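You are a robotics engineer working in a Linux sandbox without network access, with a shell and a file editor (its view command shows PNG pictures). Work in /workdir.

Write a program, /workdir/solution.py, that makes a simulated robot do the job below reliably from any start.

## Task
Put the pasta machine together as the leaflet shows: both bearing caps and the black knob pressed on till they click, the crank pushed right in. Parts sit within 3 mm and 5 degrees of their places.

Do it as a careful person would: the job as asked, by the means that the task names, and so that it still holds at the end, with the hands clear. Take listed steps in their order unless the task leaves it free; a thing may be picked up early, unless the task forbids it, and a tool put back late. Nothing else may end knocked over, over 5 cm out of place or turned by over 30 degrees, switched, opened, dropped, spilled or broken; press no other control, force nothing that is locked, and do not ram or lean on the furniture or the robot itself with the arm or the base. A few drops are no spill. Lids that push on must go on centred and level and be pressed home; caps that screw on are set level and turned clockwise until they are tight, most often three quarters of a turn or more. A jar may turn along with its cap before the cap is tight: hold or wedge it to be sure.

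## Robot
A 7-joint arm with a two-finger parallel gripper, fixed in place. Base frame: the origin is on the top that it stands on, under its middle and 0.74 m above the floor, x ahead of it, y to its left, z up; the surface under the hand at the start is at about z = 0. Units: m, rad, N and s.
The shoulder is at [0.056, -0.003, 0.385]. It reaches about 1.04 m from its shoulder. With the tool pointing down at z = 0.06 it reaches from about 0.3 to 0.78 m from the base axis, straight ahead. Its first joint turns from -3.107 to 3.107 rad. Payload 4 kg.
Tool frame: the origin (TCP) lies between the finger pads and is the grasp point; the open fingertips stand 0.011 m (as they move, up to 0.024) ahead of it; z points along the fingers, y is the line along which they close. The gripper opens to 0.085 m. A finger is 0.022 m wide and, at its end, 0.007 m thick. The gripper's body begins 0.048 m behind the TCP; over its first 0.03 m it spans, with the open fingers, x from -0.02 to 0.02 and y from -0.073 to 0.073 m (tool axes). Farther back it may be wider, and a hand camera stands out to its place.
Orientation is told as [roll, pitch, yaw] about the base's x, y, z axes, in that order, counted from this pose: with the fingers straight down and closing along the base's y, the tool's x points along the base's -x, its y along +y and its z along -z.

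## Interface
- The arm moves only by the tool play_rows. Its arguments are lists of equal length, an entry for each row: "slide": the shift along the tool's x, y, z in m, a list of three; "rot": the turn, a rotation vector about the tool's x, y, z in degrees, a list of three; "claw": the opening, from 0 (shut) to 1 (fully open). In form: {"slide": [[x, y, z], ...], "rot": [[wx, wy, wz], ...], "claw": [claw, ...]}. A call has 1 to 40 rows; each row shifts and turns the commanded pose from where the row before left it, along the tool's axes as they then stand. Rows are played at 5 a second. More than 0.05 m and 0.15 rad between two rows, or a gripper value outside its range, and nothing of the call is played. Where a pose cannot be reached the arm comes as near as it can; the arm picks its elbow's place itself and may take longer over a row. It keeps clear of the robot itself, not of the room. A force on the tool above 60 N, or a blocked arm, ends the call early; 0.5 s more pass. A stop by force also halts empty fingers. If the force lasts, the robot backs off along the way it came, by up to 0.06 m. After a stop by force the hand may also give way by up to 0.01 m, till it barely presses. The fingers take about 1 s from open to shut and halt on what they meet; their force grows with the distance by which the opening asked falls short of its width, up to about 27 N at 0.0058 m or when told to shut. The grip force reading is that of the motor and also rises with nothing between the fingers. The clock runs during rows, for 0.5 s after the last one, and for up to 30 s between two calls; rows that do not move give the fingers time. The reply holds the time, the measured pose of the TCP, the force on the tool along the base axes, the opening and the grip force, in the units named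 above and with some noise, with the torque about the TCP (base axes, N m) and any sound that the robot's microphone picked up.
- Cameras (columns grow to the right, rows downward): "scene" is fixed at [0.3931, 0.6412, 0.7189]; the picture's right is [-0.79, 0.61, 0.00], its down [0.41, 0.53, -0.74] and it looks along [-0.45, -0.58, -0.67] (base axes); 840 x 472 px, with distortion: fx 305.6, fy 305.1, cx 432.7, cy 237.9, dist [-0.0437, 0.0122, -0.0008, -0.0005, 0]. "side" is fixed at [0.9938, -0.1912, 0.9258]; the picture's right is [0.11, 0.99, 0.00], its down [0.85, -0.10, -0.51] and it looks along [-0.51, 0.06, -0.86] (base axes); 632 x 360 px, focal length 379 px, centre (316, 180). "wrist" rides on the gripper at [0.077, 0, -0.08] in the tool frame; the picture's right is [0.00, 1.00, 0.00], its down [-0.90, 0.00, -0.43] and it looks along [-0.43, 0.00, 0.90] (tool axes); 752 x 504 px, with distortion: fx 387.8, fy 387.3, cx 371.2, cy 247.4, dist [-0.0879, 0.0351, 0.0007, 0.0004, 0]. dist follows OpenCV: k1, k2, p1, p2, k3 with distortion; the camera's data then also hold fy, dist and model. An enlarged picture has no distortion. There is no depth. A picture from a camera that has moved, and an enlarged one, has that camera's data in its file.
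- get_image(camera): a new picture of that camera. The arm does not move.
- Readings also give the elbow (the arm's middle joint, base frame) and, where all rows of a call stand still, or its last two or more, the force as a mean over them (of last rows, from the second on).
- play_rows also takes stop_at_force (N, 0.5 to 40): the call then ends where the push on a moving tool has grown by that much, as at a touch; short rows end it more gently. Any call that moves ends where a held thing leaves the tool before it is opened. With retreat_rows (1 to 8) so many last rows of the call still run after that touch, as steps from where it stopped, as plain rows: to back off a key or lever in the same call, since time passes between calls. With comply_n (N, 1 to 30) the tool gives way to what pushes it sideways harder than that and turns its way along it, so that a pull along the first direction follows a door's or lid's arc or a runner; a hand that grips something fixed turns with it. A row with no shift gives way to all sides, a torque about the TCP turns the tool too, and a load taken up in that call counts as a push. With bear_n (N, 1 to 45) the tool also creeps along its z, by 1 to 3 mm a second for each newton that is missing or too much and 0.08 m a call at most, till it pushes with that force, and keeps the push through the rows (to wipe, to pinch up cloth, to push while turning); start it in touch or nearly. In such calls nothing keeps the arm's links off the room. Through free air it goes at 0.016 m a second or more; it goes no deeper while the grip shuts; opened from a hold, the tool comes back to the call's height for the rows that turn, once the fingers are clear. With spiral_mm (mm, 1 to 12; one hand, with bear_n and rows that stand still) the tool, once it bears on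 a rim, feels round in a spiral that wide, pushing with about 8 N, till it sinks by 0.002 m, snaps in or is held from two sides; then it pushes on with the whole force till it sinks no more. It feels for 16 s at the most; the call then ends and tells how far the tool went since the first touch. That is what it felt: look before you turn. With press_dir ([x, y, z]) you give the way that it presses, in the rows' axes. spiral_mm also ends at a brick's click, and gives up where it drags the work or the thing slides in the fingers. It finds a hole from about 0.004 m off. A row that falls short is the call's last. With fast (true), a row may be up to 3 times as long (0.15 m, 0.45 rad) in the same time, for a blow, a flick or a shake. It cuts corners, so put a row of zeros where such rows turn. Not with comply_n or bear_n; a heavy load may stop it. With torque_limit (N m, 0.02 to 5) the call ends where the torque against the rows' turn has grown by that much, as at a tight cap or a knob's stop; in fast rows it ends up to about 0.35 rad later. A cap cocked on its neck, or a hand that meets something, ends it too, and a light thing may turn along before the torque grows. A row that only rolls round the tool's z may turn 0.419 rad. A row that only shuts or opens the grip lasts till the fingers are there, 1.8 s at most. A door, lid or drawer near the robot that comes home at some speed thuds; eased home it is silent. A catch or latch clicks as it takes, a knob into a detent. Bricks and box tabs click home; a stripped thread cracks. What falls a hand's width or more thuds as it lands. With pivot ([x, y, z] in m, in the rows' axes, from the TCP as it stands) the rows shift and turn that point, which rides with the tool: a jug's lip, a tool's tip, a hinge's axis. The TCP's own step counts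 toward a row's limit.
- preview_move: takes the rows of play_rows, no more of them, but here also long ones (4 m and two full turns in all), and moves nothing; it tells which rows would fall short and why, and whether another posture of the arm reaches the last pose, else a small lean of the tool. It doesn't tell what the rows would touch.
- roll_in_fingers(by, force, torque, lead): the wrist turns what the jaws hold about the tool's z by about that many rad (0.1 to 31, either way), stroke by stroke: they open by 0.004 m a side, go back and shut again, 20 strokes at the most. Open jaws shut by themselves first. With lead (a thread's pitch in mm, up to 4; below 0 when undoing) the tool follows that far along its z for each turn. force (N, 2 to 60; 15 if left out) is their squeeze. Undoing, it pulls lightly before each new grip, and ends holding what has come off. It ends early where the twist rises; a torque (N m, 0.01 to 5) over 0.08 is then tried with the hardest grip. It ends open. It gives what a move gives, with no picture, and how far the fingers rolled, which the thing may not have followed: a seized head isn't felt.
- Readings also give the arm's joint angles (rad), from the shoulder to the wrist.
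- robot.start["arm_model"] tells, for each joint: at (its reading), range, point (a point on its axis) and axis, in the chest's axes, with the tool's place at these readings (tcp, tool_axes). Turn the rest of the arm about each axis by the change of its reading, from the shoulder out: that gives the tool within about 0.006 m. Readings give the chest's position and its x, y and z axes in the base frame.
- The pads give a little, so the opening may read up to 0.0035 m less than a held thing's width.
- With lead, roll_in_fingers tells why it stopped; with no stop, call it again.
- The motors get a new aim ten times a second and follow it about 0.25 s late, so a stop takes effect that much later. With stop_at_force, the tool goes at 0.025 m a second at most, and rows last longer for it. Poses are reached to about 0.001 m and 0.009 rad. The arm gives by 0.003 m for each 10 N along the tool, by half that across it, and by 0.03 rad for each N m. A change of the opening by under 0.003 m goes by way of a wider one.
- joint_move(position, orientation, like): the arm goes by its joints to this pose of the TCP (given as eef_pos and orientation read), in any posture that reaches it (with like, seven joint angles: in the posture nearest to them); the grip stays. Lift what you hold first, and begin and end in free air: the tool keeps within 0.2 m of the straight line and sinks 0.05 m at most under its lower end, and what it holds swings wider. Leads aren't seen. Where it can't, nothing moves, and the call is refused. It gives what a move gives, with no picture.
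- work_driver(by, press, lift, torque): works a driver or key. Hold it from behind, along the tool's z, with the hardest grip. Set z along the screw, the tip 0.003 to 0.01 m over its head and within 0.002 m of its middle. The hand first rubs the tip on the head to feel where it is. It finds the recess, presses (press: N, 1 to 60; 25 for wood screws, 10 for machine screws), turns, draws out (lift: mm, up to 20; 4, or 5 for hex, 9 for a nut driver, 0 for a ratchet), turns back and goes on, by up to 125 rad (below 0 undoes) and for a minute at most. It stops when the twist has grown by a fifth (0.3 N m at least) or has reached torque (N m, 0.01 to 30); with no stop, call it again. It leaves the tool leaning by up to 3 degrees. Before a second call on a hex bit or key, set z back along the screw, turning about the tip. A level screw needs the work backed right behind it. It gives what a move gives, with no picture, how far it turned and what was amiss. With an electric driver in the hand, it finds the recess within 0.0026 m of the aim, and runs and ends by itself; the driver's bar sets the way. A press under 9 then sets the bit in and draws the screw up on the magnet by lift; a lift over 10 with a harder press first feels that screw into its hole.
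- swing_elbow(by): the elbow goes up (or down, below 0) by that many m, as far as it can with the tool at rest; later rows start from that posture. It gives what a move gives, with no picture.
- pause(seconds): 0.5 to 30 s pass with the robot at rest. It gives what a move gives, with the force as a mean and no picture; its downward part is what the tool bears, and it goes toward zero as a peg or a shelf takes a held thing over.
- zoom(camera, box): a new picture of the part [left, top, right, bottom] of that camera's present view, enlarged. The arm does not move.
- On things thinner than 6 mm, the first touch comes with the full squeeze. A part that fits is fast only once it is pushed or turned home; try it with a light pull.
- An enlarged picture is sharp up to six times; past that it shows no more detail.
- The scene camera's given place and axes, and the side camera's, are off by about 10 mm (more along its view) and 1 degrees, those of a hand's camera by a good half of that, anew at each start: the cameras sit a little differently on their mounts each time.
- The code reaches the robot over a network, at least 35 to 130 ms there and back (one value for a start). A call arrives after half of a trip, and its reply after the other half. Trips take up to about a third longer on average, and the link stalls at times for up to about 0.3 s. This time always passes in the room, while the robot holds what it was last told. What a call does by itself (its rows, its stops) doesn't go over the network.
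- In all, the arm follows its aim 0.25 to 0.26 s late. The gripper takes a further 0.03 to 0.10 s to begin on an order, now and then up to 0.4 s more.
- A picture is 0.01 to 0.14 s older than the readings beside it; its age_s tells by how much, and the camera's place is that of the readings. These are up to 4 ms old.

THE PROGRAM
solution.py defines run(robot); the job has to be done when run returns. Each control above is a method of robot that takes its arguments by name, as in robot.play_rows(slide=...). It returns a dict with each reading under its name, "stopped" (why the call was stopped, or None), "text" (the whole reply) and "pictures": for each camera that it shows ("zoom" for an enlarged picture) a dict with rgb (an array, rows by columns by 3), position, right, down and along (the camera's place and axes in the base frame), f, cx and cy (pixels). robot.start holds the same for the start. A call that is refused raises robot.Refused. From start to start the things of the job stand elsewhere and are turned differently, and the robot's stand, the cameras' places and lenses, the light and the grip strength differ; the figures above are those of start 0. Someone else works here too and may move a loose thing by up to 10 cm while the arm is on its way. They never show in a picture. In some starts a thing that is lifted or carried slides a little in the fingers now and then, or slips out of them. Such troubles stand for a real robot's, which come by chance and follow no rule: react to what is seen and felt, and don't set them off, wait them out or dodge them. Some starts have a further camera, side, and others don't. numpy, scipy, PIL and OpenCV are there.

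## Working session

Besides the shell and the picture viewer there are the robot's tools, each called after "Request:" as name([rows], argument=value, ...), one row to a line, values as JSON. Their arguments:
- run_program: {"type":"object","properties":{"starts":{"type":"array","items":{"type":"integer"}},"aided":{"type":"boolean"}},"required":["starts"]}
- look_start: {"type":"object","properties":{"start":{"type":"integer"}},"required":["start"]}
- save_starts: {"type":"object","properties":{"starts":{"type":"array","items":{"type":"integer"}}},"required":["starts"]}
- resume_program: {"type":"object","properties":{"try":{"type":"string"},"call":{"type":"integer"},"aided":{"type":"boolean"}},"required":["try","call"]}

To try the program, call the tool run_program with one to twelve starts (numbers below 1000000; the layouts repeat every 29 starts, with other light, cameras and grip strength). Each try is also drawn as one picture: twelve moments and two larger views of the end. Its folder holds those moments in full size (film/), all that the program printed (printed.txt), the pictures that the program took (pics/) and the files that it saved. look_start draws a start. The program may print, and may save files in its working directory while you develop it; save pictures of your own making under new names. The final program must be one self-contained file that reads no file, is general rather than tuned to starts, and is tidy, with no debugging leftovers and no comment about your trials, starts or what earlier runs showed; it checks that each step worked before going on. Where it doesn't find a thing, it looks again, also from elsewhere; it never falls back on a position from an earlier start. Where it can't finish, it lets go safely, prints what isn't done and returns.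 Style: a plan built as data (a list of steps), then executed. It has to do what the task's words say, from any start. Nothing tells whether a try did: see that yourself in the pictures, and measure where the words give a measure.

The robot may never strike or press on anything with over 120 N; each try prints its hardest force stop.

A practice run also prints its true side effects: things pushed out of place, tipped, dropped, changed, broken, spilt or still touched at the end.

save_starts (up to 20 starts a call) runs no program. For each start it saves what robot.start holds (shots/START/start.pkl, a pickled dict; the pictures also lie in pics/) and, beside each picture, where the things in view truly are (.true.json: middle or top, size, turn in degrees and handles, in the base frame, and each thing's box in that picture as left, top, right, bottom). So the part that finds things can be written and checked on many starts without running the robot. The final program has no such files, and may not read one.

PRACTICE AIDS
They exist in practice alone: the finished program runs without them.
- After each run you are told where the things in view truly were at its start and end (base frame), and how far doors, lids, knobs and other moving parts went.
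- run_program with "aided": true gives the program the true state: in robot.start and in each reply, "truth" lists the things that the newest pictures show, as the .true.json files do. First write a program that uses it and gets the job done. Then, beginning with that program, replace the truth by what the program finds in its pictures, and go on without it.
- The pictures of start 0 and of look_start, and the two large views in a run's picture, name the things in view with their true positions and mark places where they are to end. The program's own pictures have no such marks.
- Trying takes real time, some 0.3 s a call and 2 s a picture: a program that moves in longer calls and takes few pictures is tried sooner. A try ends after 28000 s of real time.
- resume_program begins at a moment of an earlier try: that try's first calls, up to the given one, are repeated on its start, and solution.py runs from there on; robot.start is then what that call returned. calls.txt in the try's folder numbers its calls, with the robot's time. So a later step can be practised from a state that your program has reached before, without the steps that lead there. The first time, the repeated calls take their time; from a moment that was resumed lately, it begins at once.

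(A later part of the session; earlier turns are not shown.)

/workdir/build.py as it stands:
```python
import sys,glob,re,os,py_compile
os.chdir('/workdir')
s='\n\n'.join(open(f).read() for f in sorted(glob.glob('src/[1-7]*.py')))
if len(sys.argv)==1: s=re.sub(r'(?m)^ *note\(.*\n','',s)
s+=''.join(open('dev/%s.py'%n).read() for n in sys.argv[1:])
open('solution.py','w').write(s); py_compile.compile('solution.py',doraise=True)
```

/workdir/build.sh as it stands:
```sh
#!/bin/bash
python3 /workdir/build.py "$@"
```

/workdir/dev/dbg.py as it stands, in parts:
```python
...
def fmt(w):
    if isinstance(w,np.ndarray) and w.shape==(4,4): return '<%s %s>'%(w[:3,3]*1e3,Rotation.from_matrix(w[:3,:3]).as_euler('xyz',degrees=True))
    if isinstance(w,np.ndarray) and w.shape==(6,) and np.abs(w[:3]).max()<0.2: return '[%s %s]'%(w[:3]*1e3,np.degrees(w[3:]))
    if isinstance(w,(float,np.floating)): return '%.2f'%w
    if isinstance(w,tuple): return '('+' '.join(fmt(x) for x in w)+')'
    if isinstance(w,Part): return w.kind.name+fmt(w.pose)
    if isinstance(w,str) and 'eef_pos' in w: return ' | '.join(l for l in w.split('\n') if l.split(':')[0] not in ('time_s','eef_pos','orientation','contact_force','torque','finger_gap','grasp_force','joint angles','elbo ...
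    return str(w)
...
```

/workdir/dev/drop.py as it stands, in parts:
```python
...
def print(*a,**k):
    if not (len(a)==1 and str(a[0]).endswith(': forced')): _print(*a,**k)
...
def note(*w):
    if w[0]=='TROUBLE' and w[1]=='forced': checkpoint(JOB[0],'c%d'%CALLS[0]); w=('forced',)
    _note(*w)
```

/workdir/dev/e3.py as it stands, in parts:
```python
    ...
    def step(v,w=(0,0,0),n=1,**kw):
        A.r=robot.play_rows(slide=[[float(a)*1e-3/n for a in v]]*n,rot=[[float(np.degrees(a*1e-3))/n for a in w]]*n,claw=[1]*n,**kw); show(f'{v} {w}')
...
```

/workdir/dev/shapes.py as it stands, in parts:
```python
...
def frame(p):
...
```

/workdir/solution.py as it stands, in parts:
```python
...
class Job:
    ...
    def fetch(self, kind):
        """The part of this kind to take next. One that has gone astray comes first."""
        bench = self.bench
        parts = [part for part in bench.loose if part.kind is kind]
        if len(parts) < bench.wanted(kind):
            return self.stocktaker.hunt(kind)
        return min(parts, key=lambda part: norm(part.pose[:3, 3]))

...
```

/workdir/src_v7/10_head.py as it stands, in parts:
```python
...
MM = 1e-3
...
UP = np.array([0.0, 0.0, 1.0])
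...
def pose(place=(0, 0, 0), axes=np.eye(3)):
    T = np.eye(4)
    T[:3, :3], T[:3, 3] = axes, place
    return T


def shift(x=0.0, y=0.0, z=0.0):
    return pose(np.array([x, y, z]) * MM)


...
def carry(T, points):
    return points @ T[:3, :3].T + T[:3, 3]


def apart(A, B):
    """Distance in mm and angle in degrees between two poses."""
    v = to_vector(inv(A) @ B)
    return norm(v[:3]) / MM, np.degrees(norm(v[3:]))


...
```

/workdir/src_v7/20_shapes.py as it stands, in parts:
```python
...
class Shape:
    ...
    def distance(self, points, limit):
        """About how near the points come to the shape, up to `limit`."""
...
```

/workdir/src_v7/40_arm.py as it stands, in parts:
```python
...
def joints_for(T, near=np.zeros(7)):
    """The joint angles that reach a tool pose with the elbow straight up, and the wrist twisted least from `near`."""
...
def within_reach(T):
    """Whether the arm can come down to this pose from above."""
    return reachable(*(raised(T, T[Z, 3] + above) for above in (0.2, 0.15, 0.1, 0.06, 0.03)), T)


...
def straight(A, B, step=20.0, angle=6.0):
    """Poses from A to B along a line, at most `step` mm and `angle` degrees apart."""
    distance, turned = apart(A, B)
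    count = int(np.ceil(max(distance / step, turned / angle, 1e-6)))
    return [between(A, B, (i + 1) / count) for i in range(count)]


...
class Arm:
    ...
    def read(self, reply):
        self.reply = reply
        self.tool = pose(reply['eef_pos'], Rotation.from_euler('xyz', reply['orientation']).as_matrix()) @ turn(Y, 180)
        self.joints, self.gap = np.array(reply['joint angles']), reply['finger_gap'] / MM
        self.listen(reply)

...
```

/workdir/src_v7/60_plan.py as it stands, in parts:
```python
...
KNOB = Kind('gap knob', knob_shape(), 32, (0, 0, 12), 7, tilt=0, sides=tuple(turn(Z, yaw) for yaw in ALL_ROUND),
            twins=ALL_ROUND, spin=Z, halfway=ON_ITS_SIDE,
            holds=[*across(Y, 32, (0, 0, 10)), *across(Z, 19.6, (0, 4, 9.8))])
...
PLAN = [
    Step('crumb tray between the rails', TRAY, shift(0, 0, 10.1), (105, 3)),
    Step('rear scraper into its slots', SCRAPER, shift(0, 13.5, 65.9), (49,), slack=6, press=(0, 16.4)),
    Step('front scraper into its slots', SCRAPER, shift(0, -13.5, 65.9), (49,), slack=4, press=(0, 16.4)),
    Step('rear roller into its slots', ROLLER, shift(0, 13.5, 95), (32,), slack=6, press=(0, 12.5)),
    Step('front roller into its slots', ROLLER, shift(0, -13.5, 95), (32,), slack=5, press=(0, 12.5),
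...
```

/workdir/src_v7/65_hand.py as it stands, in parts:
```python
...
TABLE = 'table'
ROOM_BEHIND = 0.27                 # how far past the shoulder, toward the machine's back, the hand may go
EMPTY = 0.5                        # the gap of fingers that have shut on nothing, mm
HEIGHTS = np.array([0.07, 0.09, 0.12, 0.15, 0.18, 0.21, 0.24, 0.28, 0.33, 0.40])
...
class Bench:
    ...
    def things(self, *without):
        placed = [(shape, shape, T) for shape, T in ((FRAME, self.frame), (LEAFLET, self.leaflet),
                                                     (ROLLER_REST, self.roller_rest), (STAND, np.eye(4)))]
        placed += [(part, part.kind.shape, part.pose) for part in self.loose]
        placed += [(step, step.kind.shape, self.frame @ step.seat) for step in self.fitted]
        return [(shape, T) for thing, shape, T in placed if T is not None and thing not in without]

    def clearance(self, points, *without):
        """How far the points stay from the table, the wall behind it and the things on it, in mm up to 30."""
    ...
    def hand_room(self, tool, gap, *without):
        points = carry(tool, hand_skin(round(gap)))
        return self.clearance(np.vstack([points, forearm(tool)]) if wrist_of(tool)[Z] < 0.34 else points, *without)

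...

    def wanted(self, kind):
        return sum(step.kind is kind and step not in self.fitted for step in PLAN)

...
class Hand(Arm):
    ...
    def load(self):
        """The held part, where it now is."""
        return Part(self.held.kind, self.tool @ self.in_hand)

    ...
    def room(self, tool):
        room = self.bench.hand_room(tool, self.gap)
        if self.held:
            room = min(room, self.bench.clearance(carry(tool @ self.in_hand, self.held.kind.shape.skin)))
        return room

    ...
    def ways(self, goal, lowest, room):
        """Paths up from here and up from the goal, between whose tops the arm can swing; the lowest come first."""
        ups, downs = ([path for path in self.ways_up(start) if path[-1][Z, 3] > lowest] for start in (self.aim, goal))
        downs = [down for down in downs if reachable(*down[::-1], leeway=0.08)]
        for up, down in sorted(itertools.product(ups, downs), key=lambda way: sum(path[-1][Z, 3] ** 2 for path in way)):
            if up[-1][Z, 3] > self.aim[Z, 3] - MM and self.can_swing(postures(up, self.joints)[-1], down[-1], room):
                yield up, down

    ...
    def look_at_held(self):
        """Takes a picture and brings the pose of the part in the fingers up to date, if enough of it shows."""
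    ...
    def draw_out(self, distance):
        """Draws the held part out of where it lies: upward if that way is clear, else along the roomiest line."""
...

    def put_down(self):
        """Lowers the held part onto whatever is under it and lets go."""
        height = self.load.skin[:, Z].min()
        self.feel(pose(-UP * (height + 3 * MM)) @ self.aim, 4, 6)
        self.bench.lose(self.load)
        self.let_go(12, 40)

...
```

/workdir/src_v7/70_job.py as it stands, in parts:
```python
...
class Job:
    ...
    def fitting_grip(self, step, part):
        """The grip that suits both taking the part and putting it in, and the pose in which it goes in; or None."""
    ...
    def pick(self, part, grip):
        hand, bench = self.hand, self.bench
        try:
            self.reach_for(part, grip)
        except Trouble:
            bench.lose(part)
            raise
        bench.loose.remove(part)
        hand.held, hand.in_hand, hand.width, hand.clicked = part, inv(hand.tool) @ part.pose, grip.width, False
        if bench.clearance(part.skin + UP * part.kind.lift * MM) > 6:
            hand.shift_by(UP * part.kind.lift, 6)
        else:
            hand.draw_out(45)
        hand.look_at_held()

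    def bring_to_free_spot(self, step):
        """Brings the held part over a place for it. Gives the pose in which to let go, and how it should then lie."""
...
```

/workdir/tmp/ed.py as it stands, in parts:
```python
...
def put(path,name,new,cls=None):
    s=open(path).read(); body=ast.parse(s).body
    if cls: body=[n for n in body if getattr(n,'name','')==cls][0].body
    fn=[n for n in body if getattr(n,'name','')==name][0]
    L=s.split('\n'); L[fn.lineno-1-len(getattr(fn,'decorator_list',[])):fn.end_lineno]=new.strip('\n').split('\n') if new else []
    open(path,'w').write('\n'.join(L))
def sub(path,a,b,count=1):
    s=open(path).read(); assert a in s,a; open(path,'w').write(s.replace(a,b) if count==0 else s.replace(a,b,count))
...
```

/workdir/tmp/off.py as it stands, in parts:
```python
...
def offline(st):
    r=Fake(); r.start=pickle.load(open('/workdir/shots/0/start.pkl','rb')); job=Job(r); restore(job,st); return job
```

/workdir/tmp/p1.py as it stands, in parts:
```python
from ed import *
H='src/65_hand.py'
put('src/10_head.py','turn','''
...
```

View /workdir/runs/046_start620/film.png

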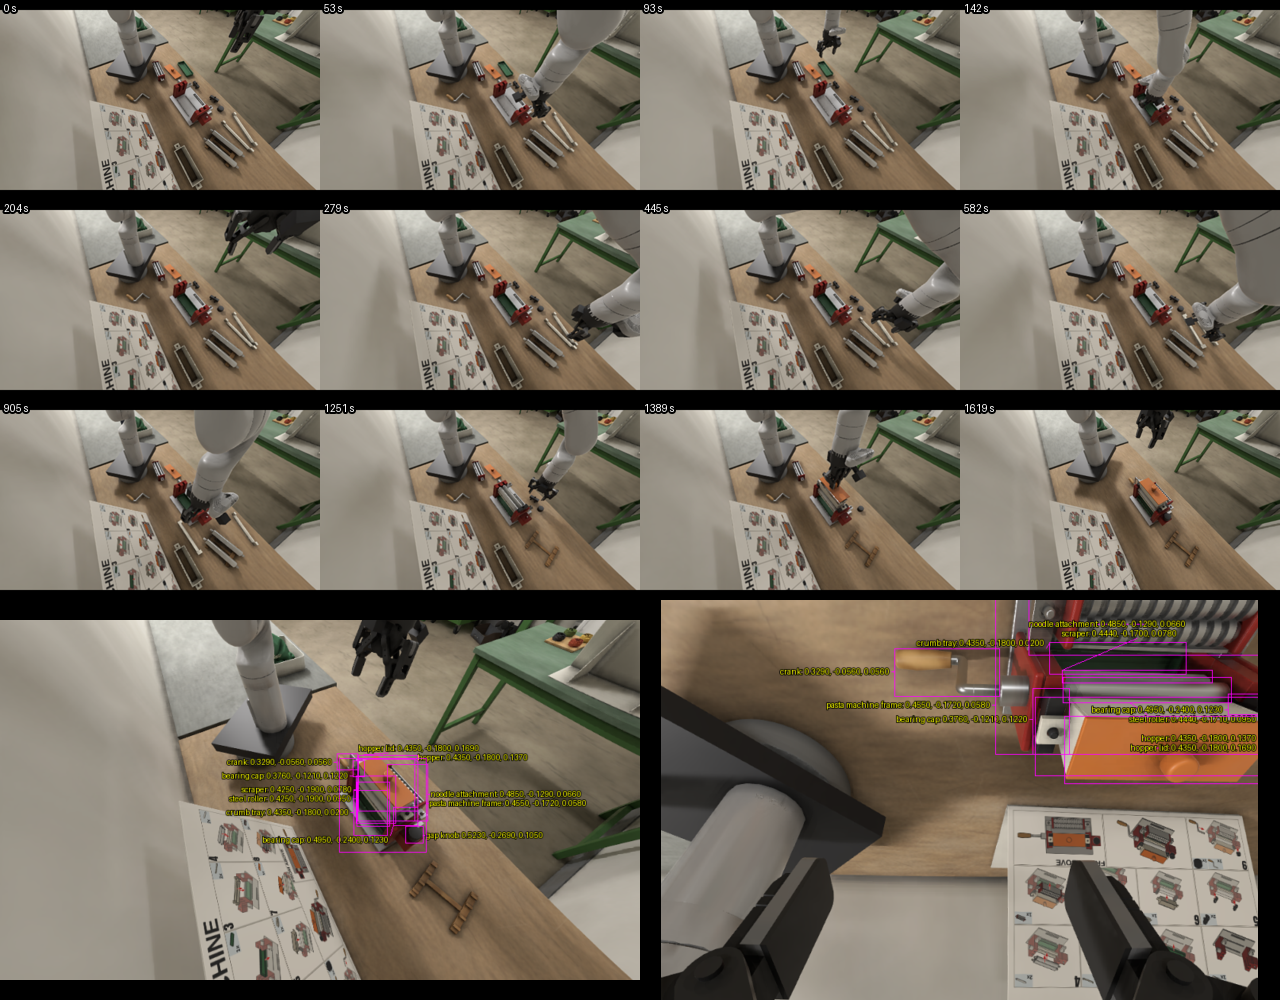

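```bash
cd /workdir && for r in 029_start62 041_start528 029_start61 032_start218 033_start230; do echo "== $r"; grep -n -B7 -m1 "TROUBLE.*slipped\|TROUBLE.*no longer" runs/$r/log.txt | cut -c1-420; done; cat tmp/dry.py; cat dev/dbg.py
```

```text
== 029_start62
97- 127 229s travel 0.13 0.07 [-0.3   1.27  0.02  0.55  0.06  1.16 -0.46] [-0.3   1.36  0.    0.52  0.08  1.1  -0.47]
98- 132 233s look scraper<[ 780.44 -252.52   -0.07] [  0.01   0.03 137.12]> #22 0.67 [[0.21 0.05 0.01] [-0.01 -0.   -0.03]]
99- 135 237s closed 15.90 29.10 [-0.2, -0.1, 0.1] [[0.32 0.64 0.24] [ 0.09 -0.    0.24]] [-0.31  1.45  0.03  0.45  0.05  1.08 -0.47]
100- 137 238s confirm 0.62 [[ 0.1   0.51 -0.05] [-0.19  0.16  0.03]] 0.61 [[0.   0.5  0.02] [-0.12  0.97  0.11]]
101- 137 238s held scraper<[ 780.49 -253.06   10.79] [  0.09   0.19 137.08]> #23 0.62 [[ 0.1   0.51 -0.05] [-0.19  0.16  0.03]] 15.90 [-0.3, -0.5, 0.2]
102- 137 238s travel 0.07 0.18 [-0.31  1.44  0.03  0.45  0.05  1.09 -0.47] [-0.45  0.66  0.    1.74 -0.07  0.9   2.85]
103- 139 241s STOPPED stopped: the held thing left the tool; the commanded pose is now the measured one [ 0.78 -0.25  0.07] [-0.3   1.38  0.03  0.47  0.05  1.13 -0.46]
104: 139 242s TROUBLE it slipped out of the fingers stopped: the held thing left the tool; the commanded pose is now the measured one
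== 041_start528
146- 176 384s look scraper<[692.91 377.68  -0.01] [-0.   -0.01 -0.57]> #28 0.91 [[-2.51  0.87 -0.01] [-0.   -0.01  0.18]]
147- 177 385s travel 0.13 0.07 [ 0.56  1.3   0.03  0.48  0.02  1.29 -0.57] [ 0.56  1.38  0.    0.48  0.05  1.21 -0.58]
148- 181 389s look scraper<[693.03 377.44   0.01] [-0.01 -0.04 -0.56]> #29 0.89 [[ 0.12 -0.24  0.03] [-0.01 -0.02  0.  ]]
149- 184 393s closed 16.00 42.10 [0.4, 0.1, 0.2] [[ 0.07  0.11 -0.01] [0.11 0.18 0.16]] [ 0.56  1.45  0.03  0.45  0.02  1.17 -0.57]
150- 186 394s confirm 0.87 [[-0.05  0.23 -0.08] [-0.11  0.22  0.08]] 0.87 [[ 0.04  0.22 -0.59] [-0.37  0.78  0.07]]
151- 186 394s held scraper<[693.11 377.3   10.87] [-0.11 -0.26 -0.65]> #30 0.87 [[-0.05  0.23 -0.08] [-0.11  0.22  0.08]] 16.00 [-0.1, 0.0, -0.7]
152- 186 394s travel 0.07 0.18 [ 0.56  1.43  0.03  0.46  0.02  1.18 -0.57] [ 0.5   0.55  0.    1.98  0.07  0.54 -0.56]
153: 187 397s TROUBLE it is no longer in the fingers  
== 029_start61
184- 242 395s travel 0.14 0.07 [ 0.11  0.65 -0.01  1.98  0.08  0.6   0.4 ] [0.11 0.82 0.   2.   0.1  0.4  0.37]
185- 245 398s look bearing cap<[437.89  29.18  -0.13] [-0.01  0.01 33.46]> #49 0.97 [[-0.38 -0.35 -0.09] [-0.01  0.    0.06]]
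186- 250 404s closed 53.90 27.40 [-0.1, 0.6, -0.1] [[ 0.39 -0.21  0.  ] [0.14 0.2  0.14]] [0.11 0.89 0.01 2.01 0.09 0.33 0.38]
187- 252 406s confirm 0.96 [[ 0.15 -0.67  0.25] [-0.01 -0.01 -0.03]] 0.96 [[-0.59 -0.7   1.13] [-0.04  0.83 -0.16]]
188- 252 406s held bearing cap<[436.77  30.55   8.61] [-0.13  0.03 33.5 ]> #50 0.96 [[ 0.15 -0.67  0.25] [-0.01 -0.01 -0.03]] 53.90 [1.0, 0.5, 0.0]
189- 252 406s travel 0.07 0.21 [0.11 0.86 0.01 2.01 0.09 0.34 0.38] [-0.52  0.7   0.    1.52 -0.03  1.01 -0.25]
190- 255 410s STOPPED heard: thud | stopped: the held thing left the tool; the commanded pose is now the measured one [ 0.5  -0.24  0.21] [-0.52  0.7   0.01  1.52 -0.04  1.   -0.24]
191: 255 412s TROUBLE it slipped out of the fingers heard: thud | stopped: the held thing left the tool; the commanded pose is now the measured one
== 032_start218
97- 119 184s travel 0.13 0.07 [-0.35  1.26  0.03  0.57  0.05  1.15 -0.43] [-0.36  1.36  0.    0.53  0.08  1.09 -0.45]
98- 123 187s look scraper<[ 765.88 -286.3    -0.06] [  0.     0.03 135.81]> #22 0.59 [[-0.51  0.35 -0.04] [-0.02 -0.01  0.  ]]
99- 128 193s closed 16.40 21.10 [-0.4, -0.1, 0.1] [[-0.23 -0.28 -0.26] [-0.2  -0.    0.19]] [-0.35  1.44  0.04  0.47  0.04  1.07 -0.44]
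100- 130 194s confirm 0.52 [[ 0.59 -0.38 -0.07] [-0.02  0.16  0.07]] 0.54 [[ 0.57 -0.41  0.24] [-0.11  1.03  0.09]]
101- 130 194s held scraper<[ 767.21 -286.96   10.5 ] [  0.01   0.24 135.63]> #23 0.52 [[ 0.59 -0.38 -0.07] [-0.02  0.16  0.07]] 16.40 [-0.1, 0.0, -0.6]
102- 130 194s travel 0.07 0.18 [-0.35  1.43  0.04  0.47  0.04  1.08 -0.44] [-0.46  0.66  0.    1.74 -0.07  0.9   2.86]
103- 132 196s STOPPED stopped: the held thing left the tool; the commanded pose is now the measured one [ 0.77 -0.29  0.07] [-0.35  1.38  0.04  0.49  0.04  1.12 -0.44]
104: 132 197s TROUBLE it slipped out of the fingers stopped: the held thing left the tool; the commanded pose is now the measured one
== 033_start230
97- 124 210s travel 0.13 0.07 [-0.28  1.19  0.02  0.73  0.08  1.07 -0.54] [-0.29  1.28  0.    0.71  0.1   1.   -0.55]
98- 128 213s look scraper<[ 762.46 -235.69    0.05] [  0.01   0.01 134.76]> #22 0.63 [[0.07 0.18 0.01] [-0.01 -0.   -0.02]]
99- 131 217s closed 16.30 22.90 [0.3, 0.9, 0.4] [[0.09 0.04 0.02] [ 0.15  0.08 -0.17]] [-0.29  1.36  0.03  0.67  0.07  0.96 -0.53]
100- 133 218s confirm 0.41 [[-0.71  0.67  0.2 ] [-0.1  -0.14  0.61]] 0.65 [[-1.98  0.36  8.57] [-0.32  1.04  0.82]]
101- 133 218s held scraper<[ 762.03 -236.24    9.14] [ -0.    -0.13 134.14]> #23 0.41 [[-0.71  0.67  0.2 ] [-0.1  -0.14  0.61]] 11.50 [0.0, -0.1, 0.7]
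102- 133 218s travel 0.09 0.18 [-0.29  1.35  0.02  0.67  0.07  0.97 -0.53] [-0.46  0.66  0.    1.74 -0.07  0.91  2.87]
103- 134 218s STOPPED stopped in row 3: the held thing left the tool; the commanded pose is now the measured one [ 0.76 -0.24  0.06] [-0.29  1.3   0.03  0.7   0.07  0.97 -0.53]
104: 134 220s TROUBLE it slipped out of the fingers stopped in row 3: the held thing left the tool; the commanded pose is now the measured one
exec(open("/workdir/tmp/off.py").read())
import truth as TR, time
os.chdir('/workdir')
class Robot:
    class Refused(Exception): pass
    def __init__(s,start):
        s.start=start; s.T=pose(start['eef_pos'],Rotation.from_euler('xyz',start['orientation']).as_matrix())@turn(Y,180); s.width=0; s.t=0; s.gap=85; s.path=[]
    def reply(s):
        q=joints_for(s.T); el=carry(pose(SHOULDER)@turn(Z,np.degrees(q[0]))@turn(Y,np.degrees(q[1])),UP*UPPER_ARM)
        return {'eef_pos':s.T[:3,3],'orientation':Rotation.from_matrix((s.T@turn(Y,180))[:3,:3]).as_euler('xyz'),'finger_gap':s.gap*MM,'text':'','stopped':None,'elbow':el,'joint angles':q,'time_s':s.t,'contact_force':np.zeros(3),'grasp_force':0}
    def play_rows(s,slide,rot,claw,**k):
        for a,b in zip(slide,rot):
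            s.T=s.T@from_vector(np.r_[a,np.radians(b)]); s.t+=0.2; s.path.append(s.T)
            if not reachable(s.T): BAD.append((STEPNAME[0],CALLS[0],joints_for(s.T),norm(wrist_of(s.T)-SHOULDER)))
        s.gap=claw[-1]*85 or s.width; s.t+=0.5; CALLS[0]+=1
        return s.reply()
BAD=[]
Hand.photo=lambda h:None
Hand.look_at_held=lambda h:None
def _la(job,part,picture): job.hand.robot.width=part.kind.width
Job.look_at=_la
Job.follow_frame=lambda *a:None
confirm=lambda pictures,shape,T,*a:(T,1.0)
_press=Job.press
def press(job,step,force): _press(job,step,force); job.hand.clicked=True
Job.press=press
def find_frame(s):
    target=np.array([0.44,0,0]); s.hand.look_from([view_of(target,0,25,680)]); s.bench.frame=WORLD['frame']; return []
Stocktaker.find_frame=find_frame
Stocktaker.measure_frame=lambda s,pictures,*a:note('frame',len(pictures))
def find_parts(s,pictures):
    s.bench.leaflet=WORLD['leaflet']
    if not s.measured: s.bench.loose=WORLD['parts']
    return True
Stocktaker.find_parts=find_parts
checkpoint=lambda *a:None
def world(n):
    th=TR.truth(n); W=dict(frame=from_truth(dict(name='pasta machine frame',centre=[0.455,-0.1725],yaw=135)),parts=[])
    W['leaflet']=None
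    for t in th:
        if t['name']=='pasta machine frame': W['frame']=from_truth(t)
        elif t['name']=='leaflet': W['leaflet']=from_truth(t)
        elif t['name'] in KINDS: W['parts'].append(Part(KINDS[t['name']],from_truth(t)))
    if W['leaflet'] is None: W['leaflet']=W['frame']@shift(-200,190)
    return W
if __name__=='__main__':
  for n in map(int,sys.argv[1:]):
    WORLD=world(n); BAD.clear(); CALLS[0]=0; t0=time.time(); LOG=open('/workdir/tmp/dry%d.txt'%n,'w')
    r=Robot(pickle.load(open('shots/%d/start.pkl'%n,'rb'))); job=Job(r); ATTEMPTS=1
    for step in PLAN:
        note('STEP',step.title)
        if job.stocktaker.measured and not any(p.kind is step.kind for p in job.bench.loose): job.bench.fitted.append(step); print('  skip',step.title[:12]); continue
        if job.carry_out(step): 
            job.hand.held=None; job.hand.aim=r.T=raised(r.T,0.3)
    job.free_hand()
    print(n,'calls',CALLS[0],'sim %.0f'%r.t,'cpu %.0f'%(time.time()-t0),'bad',len(BAD),BAD[:1],flush=True)


import pickle, os, time, traceback, warnings
warnings.filterwarnings('ignore','Gimbal')
np.set_printoptions(precision=2, suppress=True, linewidth=200)
LOG=open('log.txt','w'); COUNT=[0]; JOB=[None]; CALLS=[0]
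def fmt(w):
    if isinstance(w,np.ndarray) and w.shape==(4,4): return '<%s %s>'%(w[:3,3]*1e3,Rotation.from_matrix(w[:3,:3]).as_euler('xyz',degrees=True))
    if isinstance(w,np.ndarray) and w.shape==(6,) and np.abs(w[:3]).max()<0.2: return '[%s %s]'%(w[:3]*1e3,np.degrees(w[3:]))
    if isinstance(w,(float,np.floating)): return '%.2f'%w
    if isinstance(w,tuple): return '('+' '.join(fmt(x) for x in w)+')'
    if isinstance(w,Part): return w.kind.name+fmt(w.pose)
    if isinstance(w,str) and 'eef_pos' in w: return ' | '.join(l for l in w.split('\n') if l.split(':')[0] not in ('time_s','eef_pos','orientation','contact_force','torque','finger_gap','grasp_force','joint angles','elbow','chest position','chest axes','mean force') and not l.startswith('joints allow')).replace('the force on the tool changed by as much as was asked; the commanded pose now lies on the row\'s line, as far along as the tool got','TOUCH')[:400]
    return str(w)
def note(*words):
    job=JOB[0]; out=[]
    if words[0]=='sightings':
        _,kind,found,pictures=words
        for s in found: note('sighting', Part(kind, s.pose), s.evidence, s.share, job.bench.clearance(Part(kind, s.pose).skin), *pictures[:2 * (s is found[0])])
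        return
    if words[0]=='STEP': checkpoint(job,[s.title for s in PLAN].index(words[1])+12*(len(job.bench.fitted)==12))
    if words[0]=='TROUBLE': print('%d'%CALLS[0],end=' '); checkpoint(job,'c%d'%CALLS[0])
    if words[0]=='STEP': STEPNAME[0]=words[1][:14]
    for w in words:
        if isinstance(w,Picture):
            im=(255*(w.rgb[:,:,::-1]/255.)**0.7).astype(np.uint8).copy()
            im[w.free==0]//=2
            for p in words:
                if isinstance(p,Part):
                    with contextlib.suppress(Trouble):
                        pts,_,_=outline_in(w,p.kind.shape,p.pose,[(s,T) for s,T in job.bench.things() if s is not p.kind.shape],0.002)
                        for q in w.project(pts): cv2.circle(im,tuple((q*16).astype(int)),11,(0,255,0),-1,cv2.LINE_AA,4)
            COUNT[0]+=1; cv2.putText(im,'%d %s'%(COUNT[0],words[0]),(5,20),0,0.6,(0,255,255),2)
            cv2.imwrite('o%03d.jpg'%COUNT[0],im,[cv2.IMWRITE_JPEG_QUALITY,88]); out.append('#%d'%COUNT[0])
        else: out.append(fmt(w))
    if words[0] in ('closed','down'): out.append(str(np.array(job.hand.reply['joint angles'])))
    print('%4d %.0fs'%(CALLS[0],job.hand.reply['time_s'] if job else 0),*out,file=LOG,flush=True)
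STEPNAME=['']
class Spy:
    def __init__(s,robot): s.robot=robot; s.start=robot.start; s.Refused=robot.Refused; s.pics=[]
    def __getattr__(s,name):
        f=getattr(s.robot,name)
        def g(**k):
            try: r=f(**k); CALLS[0]+=1
            except s.Refused as e: note('REFUSED',name,str(e)[:300],np.array(k.get('like',[]))); raise
            if r.get('stopped') and 'as was asked' not in r['stopped']: note('STOPPED',r['text'],np.array(r['eef_pos']),np.array(r['joint angles']))
            elif 'heard' in r['text']: note('HEARD',[l for l in r['text'].split('\n') if 'heard' in l])
            if name=='get_image' and JOB[0]:
                h=JOB[0].hand; d=dict(r['pictures'][k['camera']]); d['rgb']=cv2.imencode('.jpg',d['rgb'],[cv2.IMWRITE_JPEG_QUALITY,95])[1]
                s.pics.append(dict(call=CALLS[0],data=d,tool=h.tool,gap=h.gap,truth=r.get('truth'),mount=h.mount,state=state(JOB[0])))
            return r
        return g
KINDS={k.name:k for k in PLAINEST_FIRST}
def from_truth(t):
    c=np.array(t['centre']); yaw=t['yaw']; base=pose([c[0],c[1],0])
    if t['name']=='pasta machine frame': return base@turn(Z,yaw)@shift(8.8,20)
    if t['name']=='leaflet': return base@turn(Z,yaw)@shift(0,-96.5)
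    if t['name']=='crank': return base@turn(Z,yaw)@shift(-62.8,-36.4)@CRANK.rests[0]
    if t['name']=='steel roller': return base@turn(Z,yaw+90)@ROLLER.rests[0]
    return base@turn(Z,yaw)
def state(job):
    b,h,s=job.bench,job.hand,job.stocktaker
    return dict(mount=h.mount,frame=b.frame,leaflet=b.leaflet,rest=b.roller_rest,loose=[(p.kind.name,p.pose) for p in b.loose],fitted=[PLAN.index(x) for x in b.fitted],aim=h.aim,claw=h.claw,held=h.held and (h.held.kind.name,h.held.pose),in_hand=h.in_hand,tint=s.tint,measured=s.measured,clicked=h.clicked,width=h.width,table=b.table,astray=[(p.kind.name,p.pose) for p in b.astray])
def restore(job,d):
    b,h,s=job.bench,job.hand,job.stocktaker
    h.mount,b.frame,b.leaflet=d['mount'],d['frame'],d['leaflet']; b.loose=[Part(KINDS[n],T) for n,T in d['loose']]; b.fitted=[PLAN[i] for i in d['fitted']]
    b.roller_rest=d.get('rest'); h.width=d.get('width'); b.table=d.get('table',(b.frame,np.array([-.35,-.2]),np.array([.31,.25]))); b.astray=[Part(KINDS[n],T) for n,T in d.get('astray',[])]
    h.aim,h.claw,h.in_hand,h.clicked=d['aim'],d['claw'],d['in_hand'],d['clicked']; h.held=d['held'] and Part(KINDS[d['held'][0]],d['held'][1]); s.tint,s.measured=d['tint'],d['measured']
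def checkpoint(job,tag):
    pickle.dump(state(job),open('state_%s.pkl'%tag,'wb'))
_init=Job.__init__
def _job_init(job,robot): _init(job,robot); JOB[0]=job
Job.__init__=_job_init
_run=run
def run(robot):
    spy=Spy(robot)
    try: _run(spy)
    except Exception: traceback.print_exc(); print(traceback.format_exc()[-600:],file=LOG,flush=True)
    finally: pickle.dump(spy.pics,open('pics.pkl','wb'))
```

```bash
cd /workdir && python3 - <<'EOF'
import glob,re
for f in sorted(glob.glob('runs/0[2-4]*/log.txt')):
    L=open(f).read().split('\n'); closed=None
    for i,l in enumerate(L):
        w=l.split()
        if len(w)>3 and w[2]=='closed': closed=float(w[3])
        if len(w)>3 and w[2]=='held' and closed:
            m=re.search(r'\]\] ([\d.]+) \[[^\[\]]*\]$',l)
            if m and abs(float(m.group(1))-closed)>1.5:
                nxt=next((x for x in L[i+1:] if re.search(r's (TROUBLE|open) ',x)),'')
                print(f[5:17],w[0],w[3][:8],closed,m.group(1),'->',nxt[:70]); closed=None
EOF
cat tmp/off.py; cat tmp/ed.py; ls runs/041_start502/*.pkl | head -30
```

```text
026_start1/l 81 gap 31.8 85.40 ->   84 223s open 44.10 [0.0, -0.2, 0.0] 
026_start3/l 73 noodle 47.8 84.80 ->   76 202s open 60.60 [-0.6, 0.8, 0.4] 
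026_start3/l 130 noodle 47.3 44.80 ->  140 384s open 56.60 [-1.6, 0.6, -2.2] 
031_start103 649 noodle 47.4 45.20 ->  658 1249s open 54.40 [-0.2, -0.1, 0.0] 
033_start230 133 scraper< 16.3 11.50 ->  134 220s TROUBLE it slipped out of the fingers stopped in row 3: the 
041_start502 798 noodle 47.3 44.70 ->  807 1842s open 54.50 [0.2, 0.0, 0.4] 
041_start502 861 noodle 47.9 44.20 ->  863 1983s TROUBLE it slipped out of the fingers stopped: the held thi
044_start602 82 noodle 47.6 44.60 ->   93 1781s open 54.40 [-1.5, -0.7, 2.9] 
045_start702 151 noodle 47.9 44.70 ->  160 461s open 54.60 [0.7, 0.6, -1.7] 
045_start702 263 noodle 47.9 44.30 ->  267 773s open 52.60 [1.0, -2.4, 5.9] 
045_start703 105 noodle 47.6 44.90 ->  114 291s open 54.90 [0.5, -0.2, -1.4] 
045_start703 225 noodle 48.0 45.00 ->  234 626s open 54.50 [-0.7, 0.0, -1.1] 
045_start703 350 noodle 47.5 44.80 ->  360 992s open 54.80 [0.7, 0.9, -1.4] 
045_start705 104 noodle 47.5 44.50 ->  113 273s open 54.50 [0.3, 0.6, -2.2] 
045_start706 295 noodle 47.8 45.20 ->  304 824s open 54.70 [1.0, -0.9, -1.4] 
045_start707 162 noodle 47.4 45.00 ->  171 460s open 54.50 [0.9, 1.1, -1.1] 
045_start707 279 noodle 47.7 45.30 ->  288 814s open 54.60 [0.3, -0.2, -1.0] 
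import sys,glob,pickle,os; sys.path.insert(0,'/workdir'); sys.path.insert(0,'/workdir/tmp'); os.chdir('/workdir/tmp')
exec(compile(''.join(open(f).read() for f in sorted(glob.glob('/workdir/src/[1-7]*.py')))+open('/workdir/dev/dbg.py').read(),'/workdir/solution.py','exec'))
def folder(run): return '/workdir/runs/%s_start%s'%(run.split('_')[0],run.split('_')[1].replace('start',''))
def load(run):
    d=folder(run); return pickle.load(open(d+'/pics.pkl','rb'))
def pic(e,mount=None):
    d=dict(e['data']); d['rgb']=cv2.imdecode(d['rgb'],1)
    return Picture(d,e['tool'],e['gap'],e['mount'] if mount is None else mount)
def draw(p,things,others=(),text=''):
    im=(255*(p.rgb[:,:,::-1]/255.)**0.7).astype(np.uint8).copy()
    for shape,T in things:
        with contextlib.suppress(Trouble):
            pts,_,_=outline_in(p,shape,T,others,0.002)
            for q in p.project(pts): cv2.circle(im,tuple((q*16).astype(int)),11,(0,255,0),-1,cv2.LINE_AA,4)
    cv2.putText(im,text,(5,20),0,0.6,(0,255,255),2); return im
def sheet(ims,name='a',cols=2,size=(752,504)):
    ims=[cv2.resize(i,size,interpolation=cv2.INTER_AREA) for i in ims]
    while len(ims)%cols: ims.append(ims[0]*0)
    cv2.imwrite('/workdir/tmp/%s.png'%name,np.vstack([np.hstack(ims[i:i+cols]) for i in range(0,len(ims),cols)]))
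class Fake: pass
def offline(st):
    r=Fake(); r.start=pickle.load(open('/workdir/shots/0/start.pkl','rb')); job=Job(r); restore(job,st); return job
import ast,os
os.chdir('/workdir')
def put(path,name,new,cls=None):
    s=open(path).read(); body=ast.parse(s).body
    if cls: body=[n for n in body if getattr(n,'name','')==cls][0].body
    fn=[n for n in body if getattr(n,'name','')==name][0]
    L=s.split('\n'); L[fn.lineno-1-len(getattr(fn,'decorator_list',[])):fn.end_lineno]=new.strip('\n').split('\n') if new else []
    open(path,'w').write('\n'.join(L))
def sub(path,a,b,count=1):
    s=open(path).read(); assert a in s,a; open(path,'w').write(s.replace(a,b) if count==0 else s.replace(a,b,count))
S,V,A,F,P,J=['src/%s.py'%n for n in ('20_shapes','30_vision','40_arm','50_find','60_plan','70_job')]
runs/041_start502/hunt_1033.pkl
runs/041_start502/hunt_1189.pkl
runs/041_start502/hunt_231.pkl
runs/041_start502/hunt_381.pkl
runs/041_start502/hunt_482.pkl
runs/041_start502/hunt_644.pkl
runs/041_start502/hunt_704.pkl
runs/041_start502/hunt_782.pkl
runs/041_start502/hunt_844.pkl
runs/041_start502/hunt_906.pkl
runs/041_start502/hunt_91.pkl
runs/041_start502/hunt_967.pkl
runs/041_start502/pics.pkl
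runs/041_start502/state_0.pkl
runs/041_start502/state_1.pkl
runs/041_start502/state_10.pkl
runs/041_start502/state_11.pkl
runs/041_start502/state_2.pkl
runs/041_start502/state_20.pkl
runs/041_start502/state_21.pkl
runs/041_start502/state_22.pkl
runs/041_start502/state_3.pkl
runs/041_start502/state_4.pkl
runs/041_start502/state_5.pkl
runs/041_start502/state_6.pkl
runs/041_start502/state_7.pkl
runs/041_start502/state_8.pkl
runs/041_start502/state_9.pkl
runs/041_start502/state_c1147.pkl
runs/041_start502/state_c190.pkl
```

```bash
cd /workdir && cat > tmp/e.py <<'EOF'
from ed import *
H='src/65_hand.py'
sub(H,'''EMPTY = 0.5  ''','''ROOM_IN_FRONT = 0.08               # how far behind the foremost things a part is far enough from the table's edge
EMPTY = 0.5  ''')
sub(H,'''    def wanted(self, kind):''','''    def way_from_edge(self, part):
        """The shift that would take a part far enough from the table's front edge."""
        if self.table is None:
            return np.zeros(3)
        axes, low, _ = self.table
        return axes[:3, Y] * max(0, low[Y] + ROOM_IN_FRONT - carry(inv(axes), part.skin)[:, Y].min())

    def wanted(self, kind):''')
sub(H,'''    def put_down(self):''','''    def leave_edge(self):
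        """Brings the held part back from the table's edge before it is raised, as far as there is room."""
        def roomy(tool):
            points = carry(tool @ self.in_hand, self.held.kind.shape.skin)
            return within_reach(tool) and self.room(tool) > 8 and self.bench.clearance(points, TABLE) > 25
        way = self.bench.way_from_edge(self.load)
        if norm(way) > 20 * MM:
            self.go(list(itertools.takewhile(roomy, straight(self.aim, pose(way) @ self.aim, 10))))
        note('left edge', way / MM, self.bench.way_from_edge(self.load) / MM)

    def put_down(self):''')
sub(J,'''            hand.draw_out(45)
        hand.look_at_held()
''','''            hand.draw_out(45)
        hand.look_at_held()
        hand.leave_edge()
''')
EOF
PYTHONPATH=tmp:$PYTHONPATH python3 tmp/e.py
cat > tmp/le.py <<'EOF'
from off import *
for d in sorted(glob.glob('/workdir/runs/0[34]*_start*'))[::4]:
    if not os.path.exists(d+'/state_2.pkl') or not os.path.exists(d+'/state_11.pkl'): continue
    out=[]
    for i in (0,1,2,5,6,11):
        try:
            st=pickle.load(open(d+'/state_%d.pkl'%(i if i else 1),'rb'))
            if i==0: continue
            job=offline(st); b=job.bench; h=job.hand; step=PLAN[i]
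            parts=[p for p in b.loose if p.kind is step.kind]; part=min(parts,key=lambda p:norm(p.pose[:3,3]))
            grip,seat=job.fitting_grip(step,part)
            b.loose.remove(part); h.held=part; h.in_hand=inv(grip.pose); h.gap=h.width=grip.width
            h.aim=h.tool=pose(UP*part.kind.lift*MM)@part.pose@grip.pose
            moved=[0]
            def go(path):
                moved[0]=len(path) and apart(h.aim,path[-1])[0]
                if path: h.aim=h.tool=path[-1]
            h.go=go; y0=carry(inv(b.frame),part.skin)[:,1].min()/MM
            h.leave_edge(); h.joints=joints_for(h.aim)
            goal=b.frame@shift(*(np.multiply(step.way,step.gates[0]+14)))@seat@inv(h.in_hand)
            w=next(h.ways(goal,0,15),None)
            out.append('%s %.0f+%.0f h%s'%(step.kind.name[:3],y0,moved[0],w and '%.2f'%w[0][-1][2,3]))
        except Exception as e: out.append('%d %r'%(i,e))
    print(d[-12:],'low %.0f'%(b.table[1][1]/MM),' | '.join(out),flush=True)
EOF
PYTHONPATH=tmp:$PYTHONPATH timeout 500 python3 tmp/le.py
```

```text
031_start100 low -214 scr -168+0 h0.09 | scr -134+0 h0.07 | bea -210+47 h0.07 | bea -187+44 h0.12 | gap -183+20 h0.12
032_start211 low -212 scr -139+0 h0.12 | scr -216+80 h0.09 | bea -191+10 h0.12 | bea -160+0 h0.12 | gap -179+18 h0.12
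032_start215 low -214 scr -132+0 h0.12 | scr -189+45 h0.07 | bea -214+53 h0.07 | bea -198+0 h0.07 | gap -155+0 h0.12
033_start219 low -207 scr -185+0 h0.09 | scr -138+0 h0.07 | bea -191+45 h0.12 | bea -191+37 h0.09 | gap -172+9 h0.07
033_start223 low -219 scr -136+0 h0.12 | scr -179+37 h0.07 | bea -156+0 h0.09 | bea -195+28 h0.09 | gap -166+26 h0.07
033_start227 low -208 scr -132+0 h0.12 | scr -204+0 h0.07 | bea -208+53 h0.12 | bea -196+39 h0.12 | gap -188+59 h0.07
034_start231 low -207 scr -104+0 h0.12 | scr -207+80 h0.15 | bea -179+17 h0.15 | bea -179+17 h0.09 | gap -204+48 h0.07
034_start235 low -213 scr -127+0 h0.12 | scr -205+36 h0.12 | bea -164+15 h0.12 | bea -170+18 h0.12 | gap -213+53 h0.12
034_start239 low -214 scr -146+0 h0.12 | scr -189+45 h0.07 | bea -165+15 h0.07 | bea -207+55 h0.12 | gap -213+79 h0.07
035_start300 low -212 scr -142+0 h0.12 | scr -208+38 h0.07 | bea -190+29 h0.12 | bea -193+26 h0.09 | gap -160+9 h0.07
035_start304 low -212 scr -122+0 h0.12 | scr -212+79 h0.12 | bea -179+28 h0.12 | bea -183+33 h0.12 | gap -199+66 h0.07
035_start308 low -197 scr -142+17 h0.12 | scr -196+9 h0.07 | bea -197+40 h0.07 | bea -141+0 h0.12 | gap -163+18 h0.07
041_start500 low -213 scr -145+0 h0.12 | scr -189+45 h0.07 | bea -166+16 h0.07 | bea -207+55 h0.12 | gap -209+79 h0.07
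041_start504 low -204 scr -129+0 h0.12 | scr -204+44 h0.07 | bea -174+30 h0.12 | bea -178+0 h0.09 | gap -171+10 h0.09
```

```bash
cd /workdir && cat > tmp/le2.py <<'EOF'
from off import *
for r in ('033_start227','035_start308','035_start300','034_start235','033_start223','041_start504'):
    st=pickle.load(open('/workdir/runs/'+r+'/state_2.pkl','rb'))
    job=offline(st); b=job.bench; h=job.hand; step=PLAN[2]
    part=[p for p in b.loose if p.kind is step.kind][0]
    grip,seat=job.fitting_grip(step,part); b.loose.remove(part)
    print(r,fmt(inv(b.frame)@part.pose),'rest',fmt(inv(b.frame)@b.roller_rest),'knob',[fmt(inv(b.frame)@p.pose) for p in b.loose if p.kind is KNOB])
    for d in (0,10,20,40,60,80):
        T=pose(b.frame[:3,1]*d*MM+UP*10*MM)@part.pose
        pts=carry(T,part.kind.shape.skin)
        print('  ',d,within_reach(T@grip.pose),'%.0f'%b.hand_room(T@grip.pose,16),[(s.colour,round(s.distance(carry(inv(U),pts),0.03)/MM)) for s,U in b.things() if s.distance(carry(inv(U),pts),0.03)<0.029])
EOF
PYTHONPATH=tmp:$PYTHONPATH timeout 500 python3 tmp/le2.py
```

```text
033_start227 <[-278.37 -181.18    0.06] [ 0.01  0.01 11.19]> rest <[-310.94   -7.87    0.08] [ 0.01  0.01 10.6 ]> knob ['<[-149.53 -171.74    0.04] [ 0.01  0.   22.9 ]>']
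   0 True 16 [('black', 23)]
   10 True 16 [('black', 25)]
   20 True 16 []
   40 True 16 []
   60 True 16 []
   80 True 16 []
035_start308 <[-263.96 -183.84   -0.13] [ 0.   -0.    3.44]> rest <[-254.07   -4.88   -0.13] [ 0.   -0.    0.76]> knob ['<[-135.55 -146.77   -0.13] [   0.      0.   -112.86]>']
   0 True 16 []
   10 True 16 [('black', 26)]
   20 True 16 [('black', 23)]
   40 True 16 [('black', 22)]
   60 True 16 [('black', 28)]
   80 True 16 []
035_start300 <[-255.99 -189.86   -0.02] [-0.   -0.01 -7.94]> rest <[-298.51  -39.78   -0.04] [-0.   -0.01  0.52]> knob ['<[-125.8  -143.99    0.  ] [   0.01    0.   -112.59]>']
   0 True 16 []
   10 True 17 []
   20 True 17 []
   40 True 17 [('black', 26)]
   60 True 17 [('wood', 18), ('black', 24)]
   80 True 4 [('wood', 4), ('pale', 9), ('black', 28)]
034_start235 <[-311.39 -178.75   -0.28] [ 0.01 -0.01 13.61]> rest <[-265.98  -32.24   -0.25] [ 0.01 -0.    2.63]> knob ['<[-100.84 -197.02   -0.27] [  0.     0.01 -90.13]>']
   0 True 17 []
   10 True 16 []
   20 True 16 []
   40 True 16 []
   60 True 14 [('wood', 12), ('pale', 20)]
   80 True 2 [('wood', 3), ('pale', 0)]
033_start223 <[-283.9  -166.94    0.25] [0.01 0.03 3.24]> rest <[-313.74  -23.95    0.28] [ 0.01  0.03 14.82]> knob ['<[-139.55 -150.4     0.17] [  -0.03   -0.   -112.48]>']
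   0 True 16 []
   10 True 16 []
   20 True 16 []
   40 True 16 []
   60 True 16 [('wood', 10), ('pale', 21)]
   80 True 5 [('wood', -1), ('pale', 2)]
041_start504 <[-258.9  -179.11    0.04] [ -0.     0.01 -12.57]> rest <[-269.56  -13.68    0.04] [ 0.    0.01 15.89]> knob ['<[-114.03 -155.13    0.03] [0.   0.01 0.13]>']
   0 True 16 []
   10 True 16 []
   20 True 16 []
   40 True 16 []
   60 True 16 [('wood', 16), ('pale', 20)]
   80 True 16 [('wood', 2), ('pale', 1)]
```

```bash
cd /workdir && cat > tmp/e.py <<'EOF'
from ed import *
H='src/65_hand.py'
put(H,'leave_edge','''
    def leave_edge(self):
        """Brings the held part back from the table's edge before it is raised, as far as there is room."""
        way, points = self.bench.way_from_edge(self.load), carry(self.in_hand, self.held.kind.shape.skin)
        if norm(way) > 20 * MM:
            line = straight(self.aim, pose(way) @ self.aim, 10)
            path = list(itertools.takewhile(lambda T: within_reach(T) and self.room(T) > 10, line))
            while path and self.bench.clearance(carry(path[-1], points), TABLE) < 21:
                path.pop()
            self.go(path)
        note('left edge', way / MM, self.bench.way_from_edge(self.load) / MM)
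''','Hand')
sub(J,'''        """The part of this kind to take next. One that has gone astray comes first."""''',
'''        """The part of this kind to take next: one that has gone astray, else the one farther from the table's edge."""''')
sub(J,'''        return min(parts, key=lambda part: norm(part.pose[:3, 3]))''',
'''        return min(parts, key=lambda part: (norm(bench.way_from_edge(part)), norm(part.pose[:3, 3])))''')
EOF
PYTHONPATH=tmp:$PYTHONPATH python3 tmp/e.py; sed -i 's/part=min(parts,key=lambda p:norm(p.pose\[:3,3\]))/part=job.fetch(step.kind)/' tmp/le.py; PYTHONPATH=tmp:$PYTHONPATH timeout 500 python3 tmp/le.py; ./build.sh && python3 tmp/lint.py | grep -v shadows; awk 'length>120' solution.py
```

```text
031_start100 low -214 scr -134+0 h0.12 | scr -134+0 h0.07 | bea -187+44 h0.15 | bea -187+44 h0.12 | gap -183+30 h0.12
032_start211 low -212 scr -139+0 h0.12 | scr -216+80 h0.09 | bea -160+9 h0.15 | bea -160+9 h0.12 | gap -179+18 h0.12
032_start215 low -214 scr -132+0 h0.12 | scr -189+45 h0.07 | bea -198+0 h0.07 | bea -198+0 h0.07 | gap -155+0 h0.12
033_start219 low -207 scr -138+0 h0.12 | scr -138+0 h0.07 | bea -191+55 h0.12 | bea -191+37 h0.09 | gap -172+18 h0.09
033_start223 low -219 scr -136+0 h0.12 | scr -179+37 h0.07 | bea -156+0 h0.09 | bea -195+37 h0.09 | gap -166+26 h0.07
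033_start227 low -208 scr -132+0 h0.12 | scr -204+75 h0.09 | bea -196+39 h0.09 | bea -196+39 h0.12 | gap -188+59 h0.07
034_start231 low -207 scr -104+0 h0.12 | scr -207+80 h0.15 | 5 AttributeError("'Fake' object has no attribute 'Refused'") | bea -179+17 h0.09 | gap -204+57 h0.07
034_start235 low -213 scr -127+0 h0.12 | scr -205+45 h0.07 | bea -164+23 h0.12 | bea -170+28 h0.12 | gap -213+53 h0.12
034_start239 low -214 scr -146+0 h0.12 | scr -189+45 h0.07 | bea -165+23 h0.07 | bea -207+55 h0.12 | gap -213+79 h0.07
035_start300 low -212 scr -142+0 h0.12 | scr -208+48 h0.07 | bea -190+39 h0.12 | bea -193+35 h0.12 | gap -160+9 h0.07
035_start304 low -212 scr -122+0 h0.12 | scr -212+79 h0.12 | bea -179+28 h0.12 | bea -183+33 h0.12 | gap -199+66 h0.07
035_start308 low -197 scr -142+17 h0.12 | scr -196+80 h0.09 | bea -141+0 h0.15 | bea -141+0 h0.12 | gap -163+27 h0.07
041_start500 low -213 scr -145+0 h0.12 | scr -189+45 h0.07 | bea -166+16 h0.07 | bea -207+55 h0.12 | gap -209+79 h0.07
041_start504 low -204 scr -129+0 h0.12 | scr -204+53 h0.07 | bea -174+30 h0.12 | bea -178+27 h0.12 | gap -171+19 h0.09
unused top ['run']
undefined []
unused attrs set()
2099 lines
```

```bash
cd /workdir && ./build.sh dbg
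```

```text
(no output)
```

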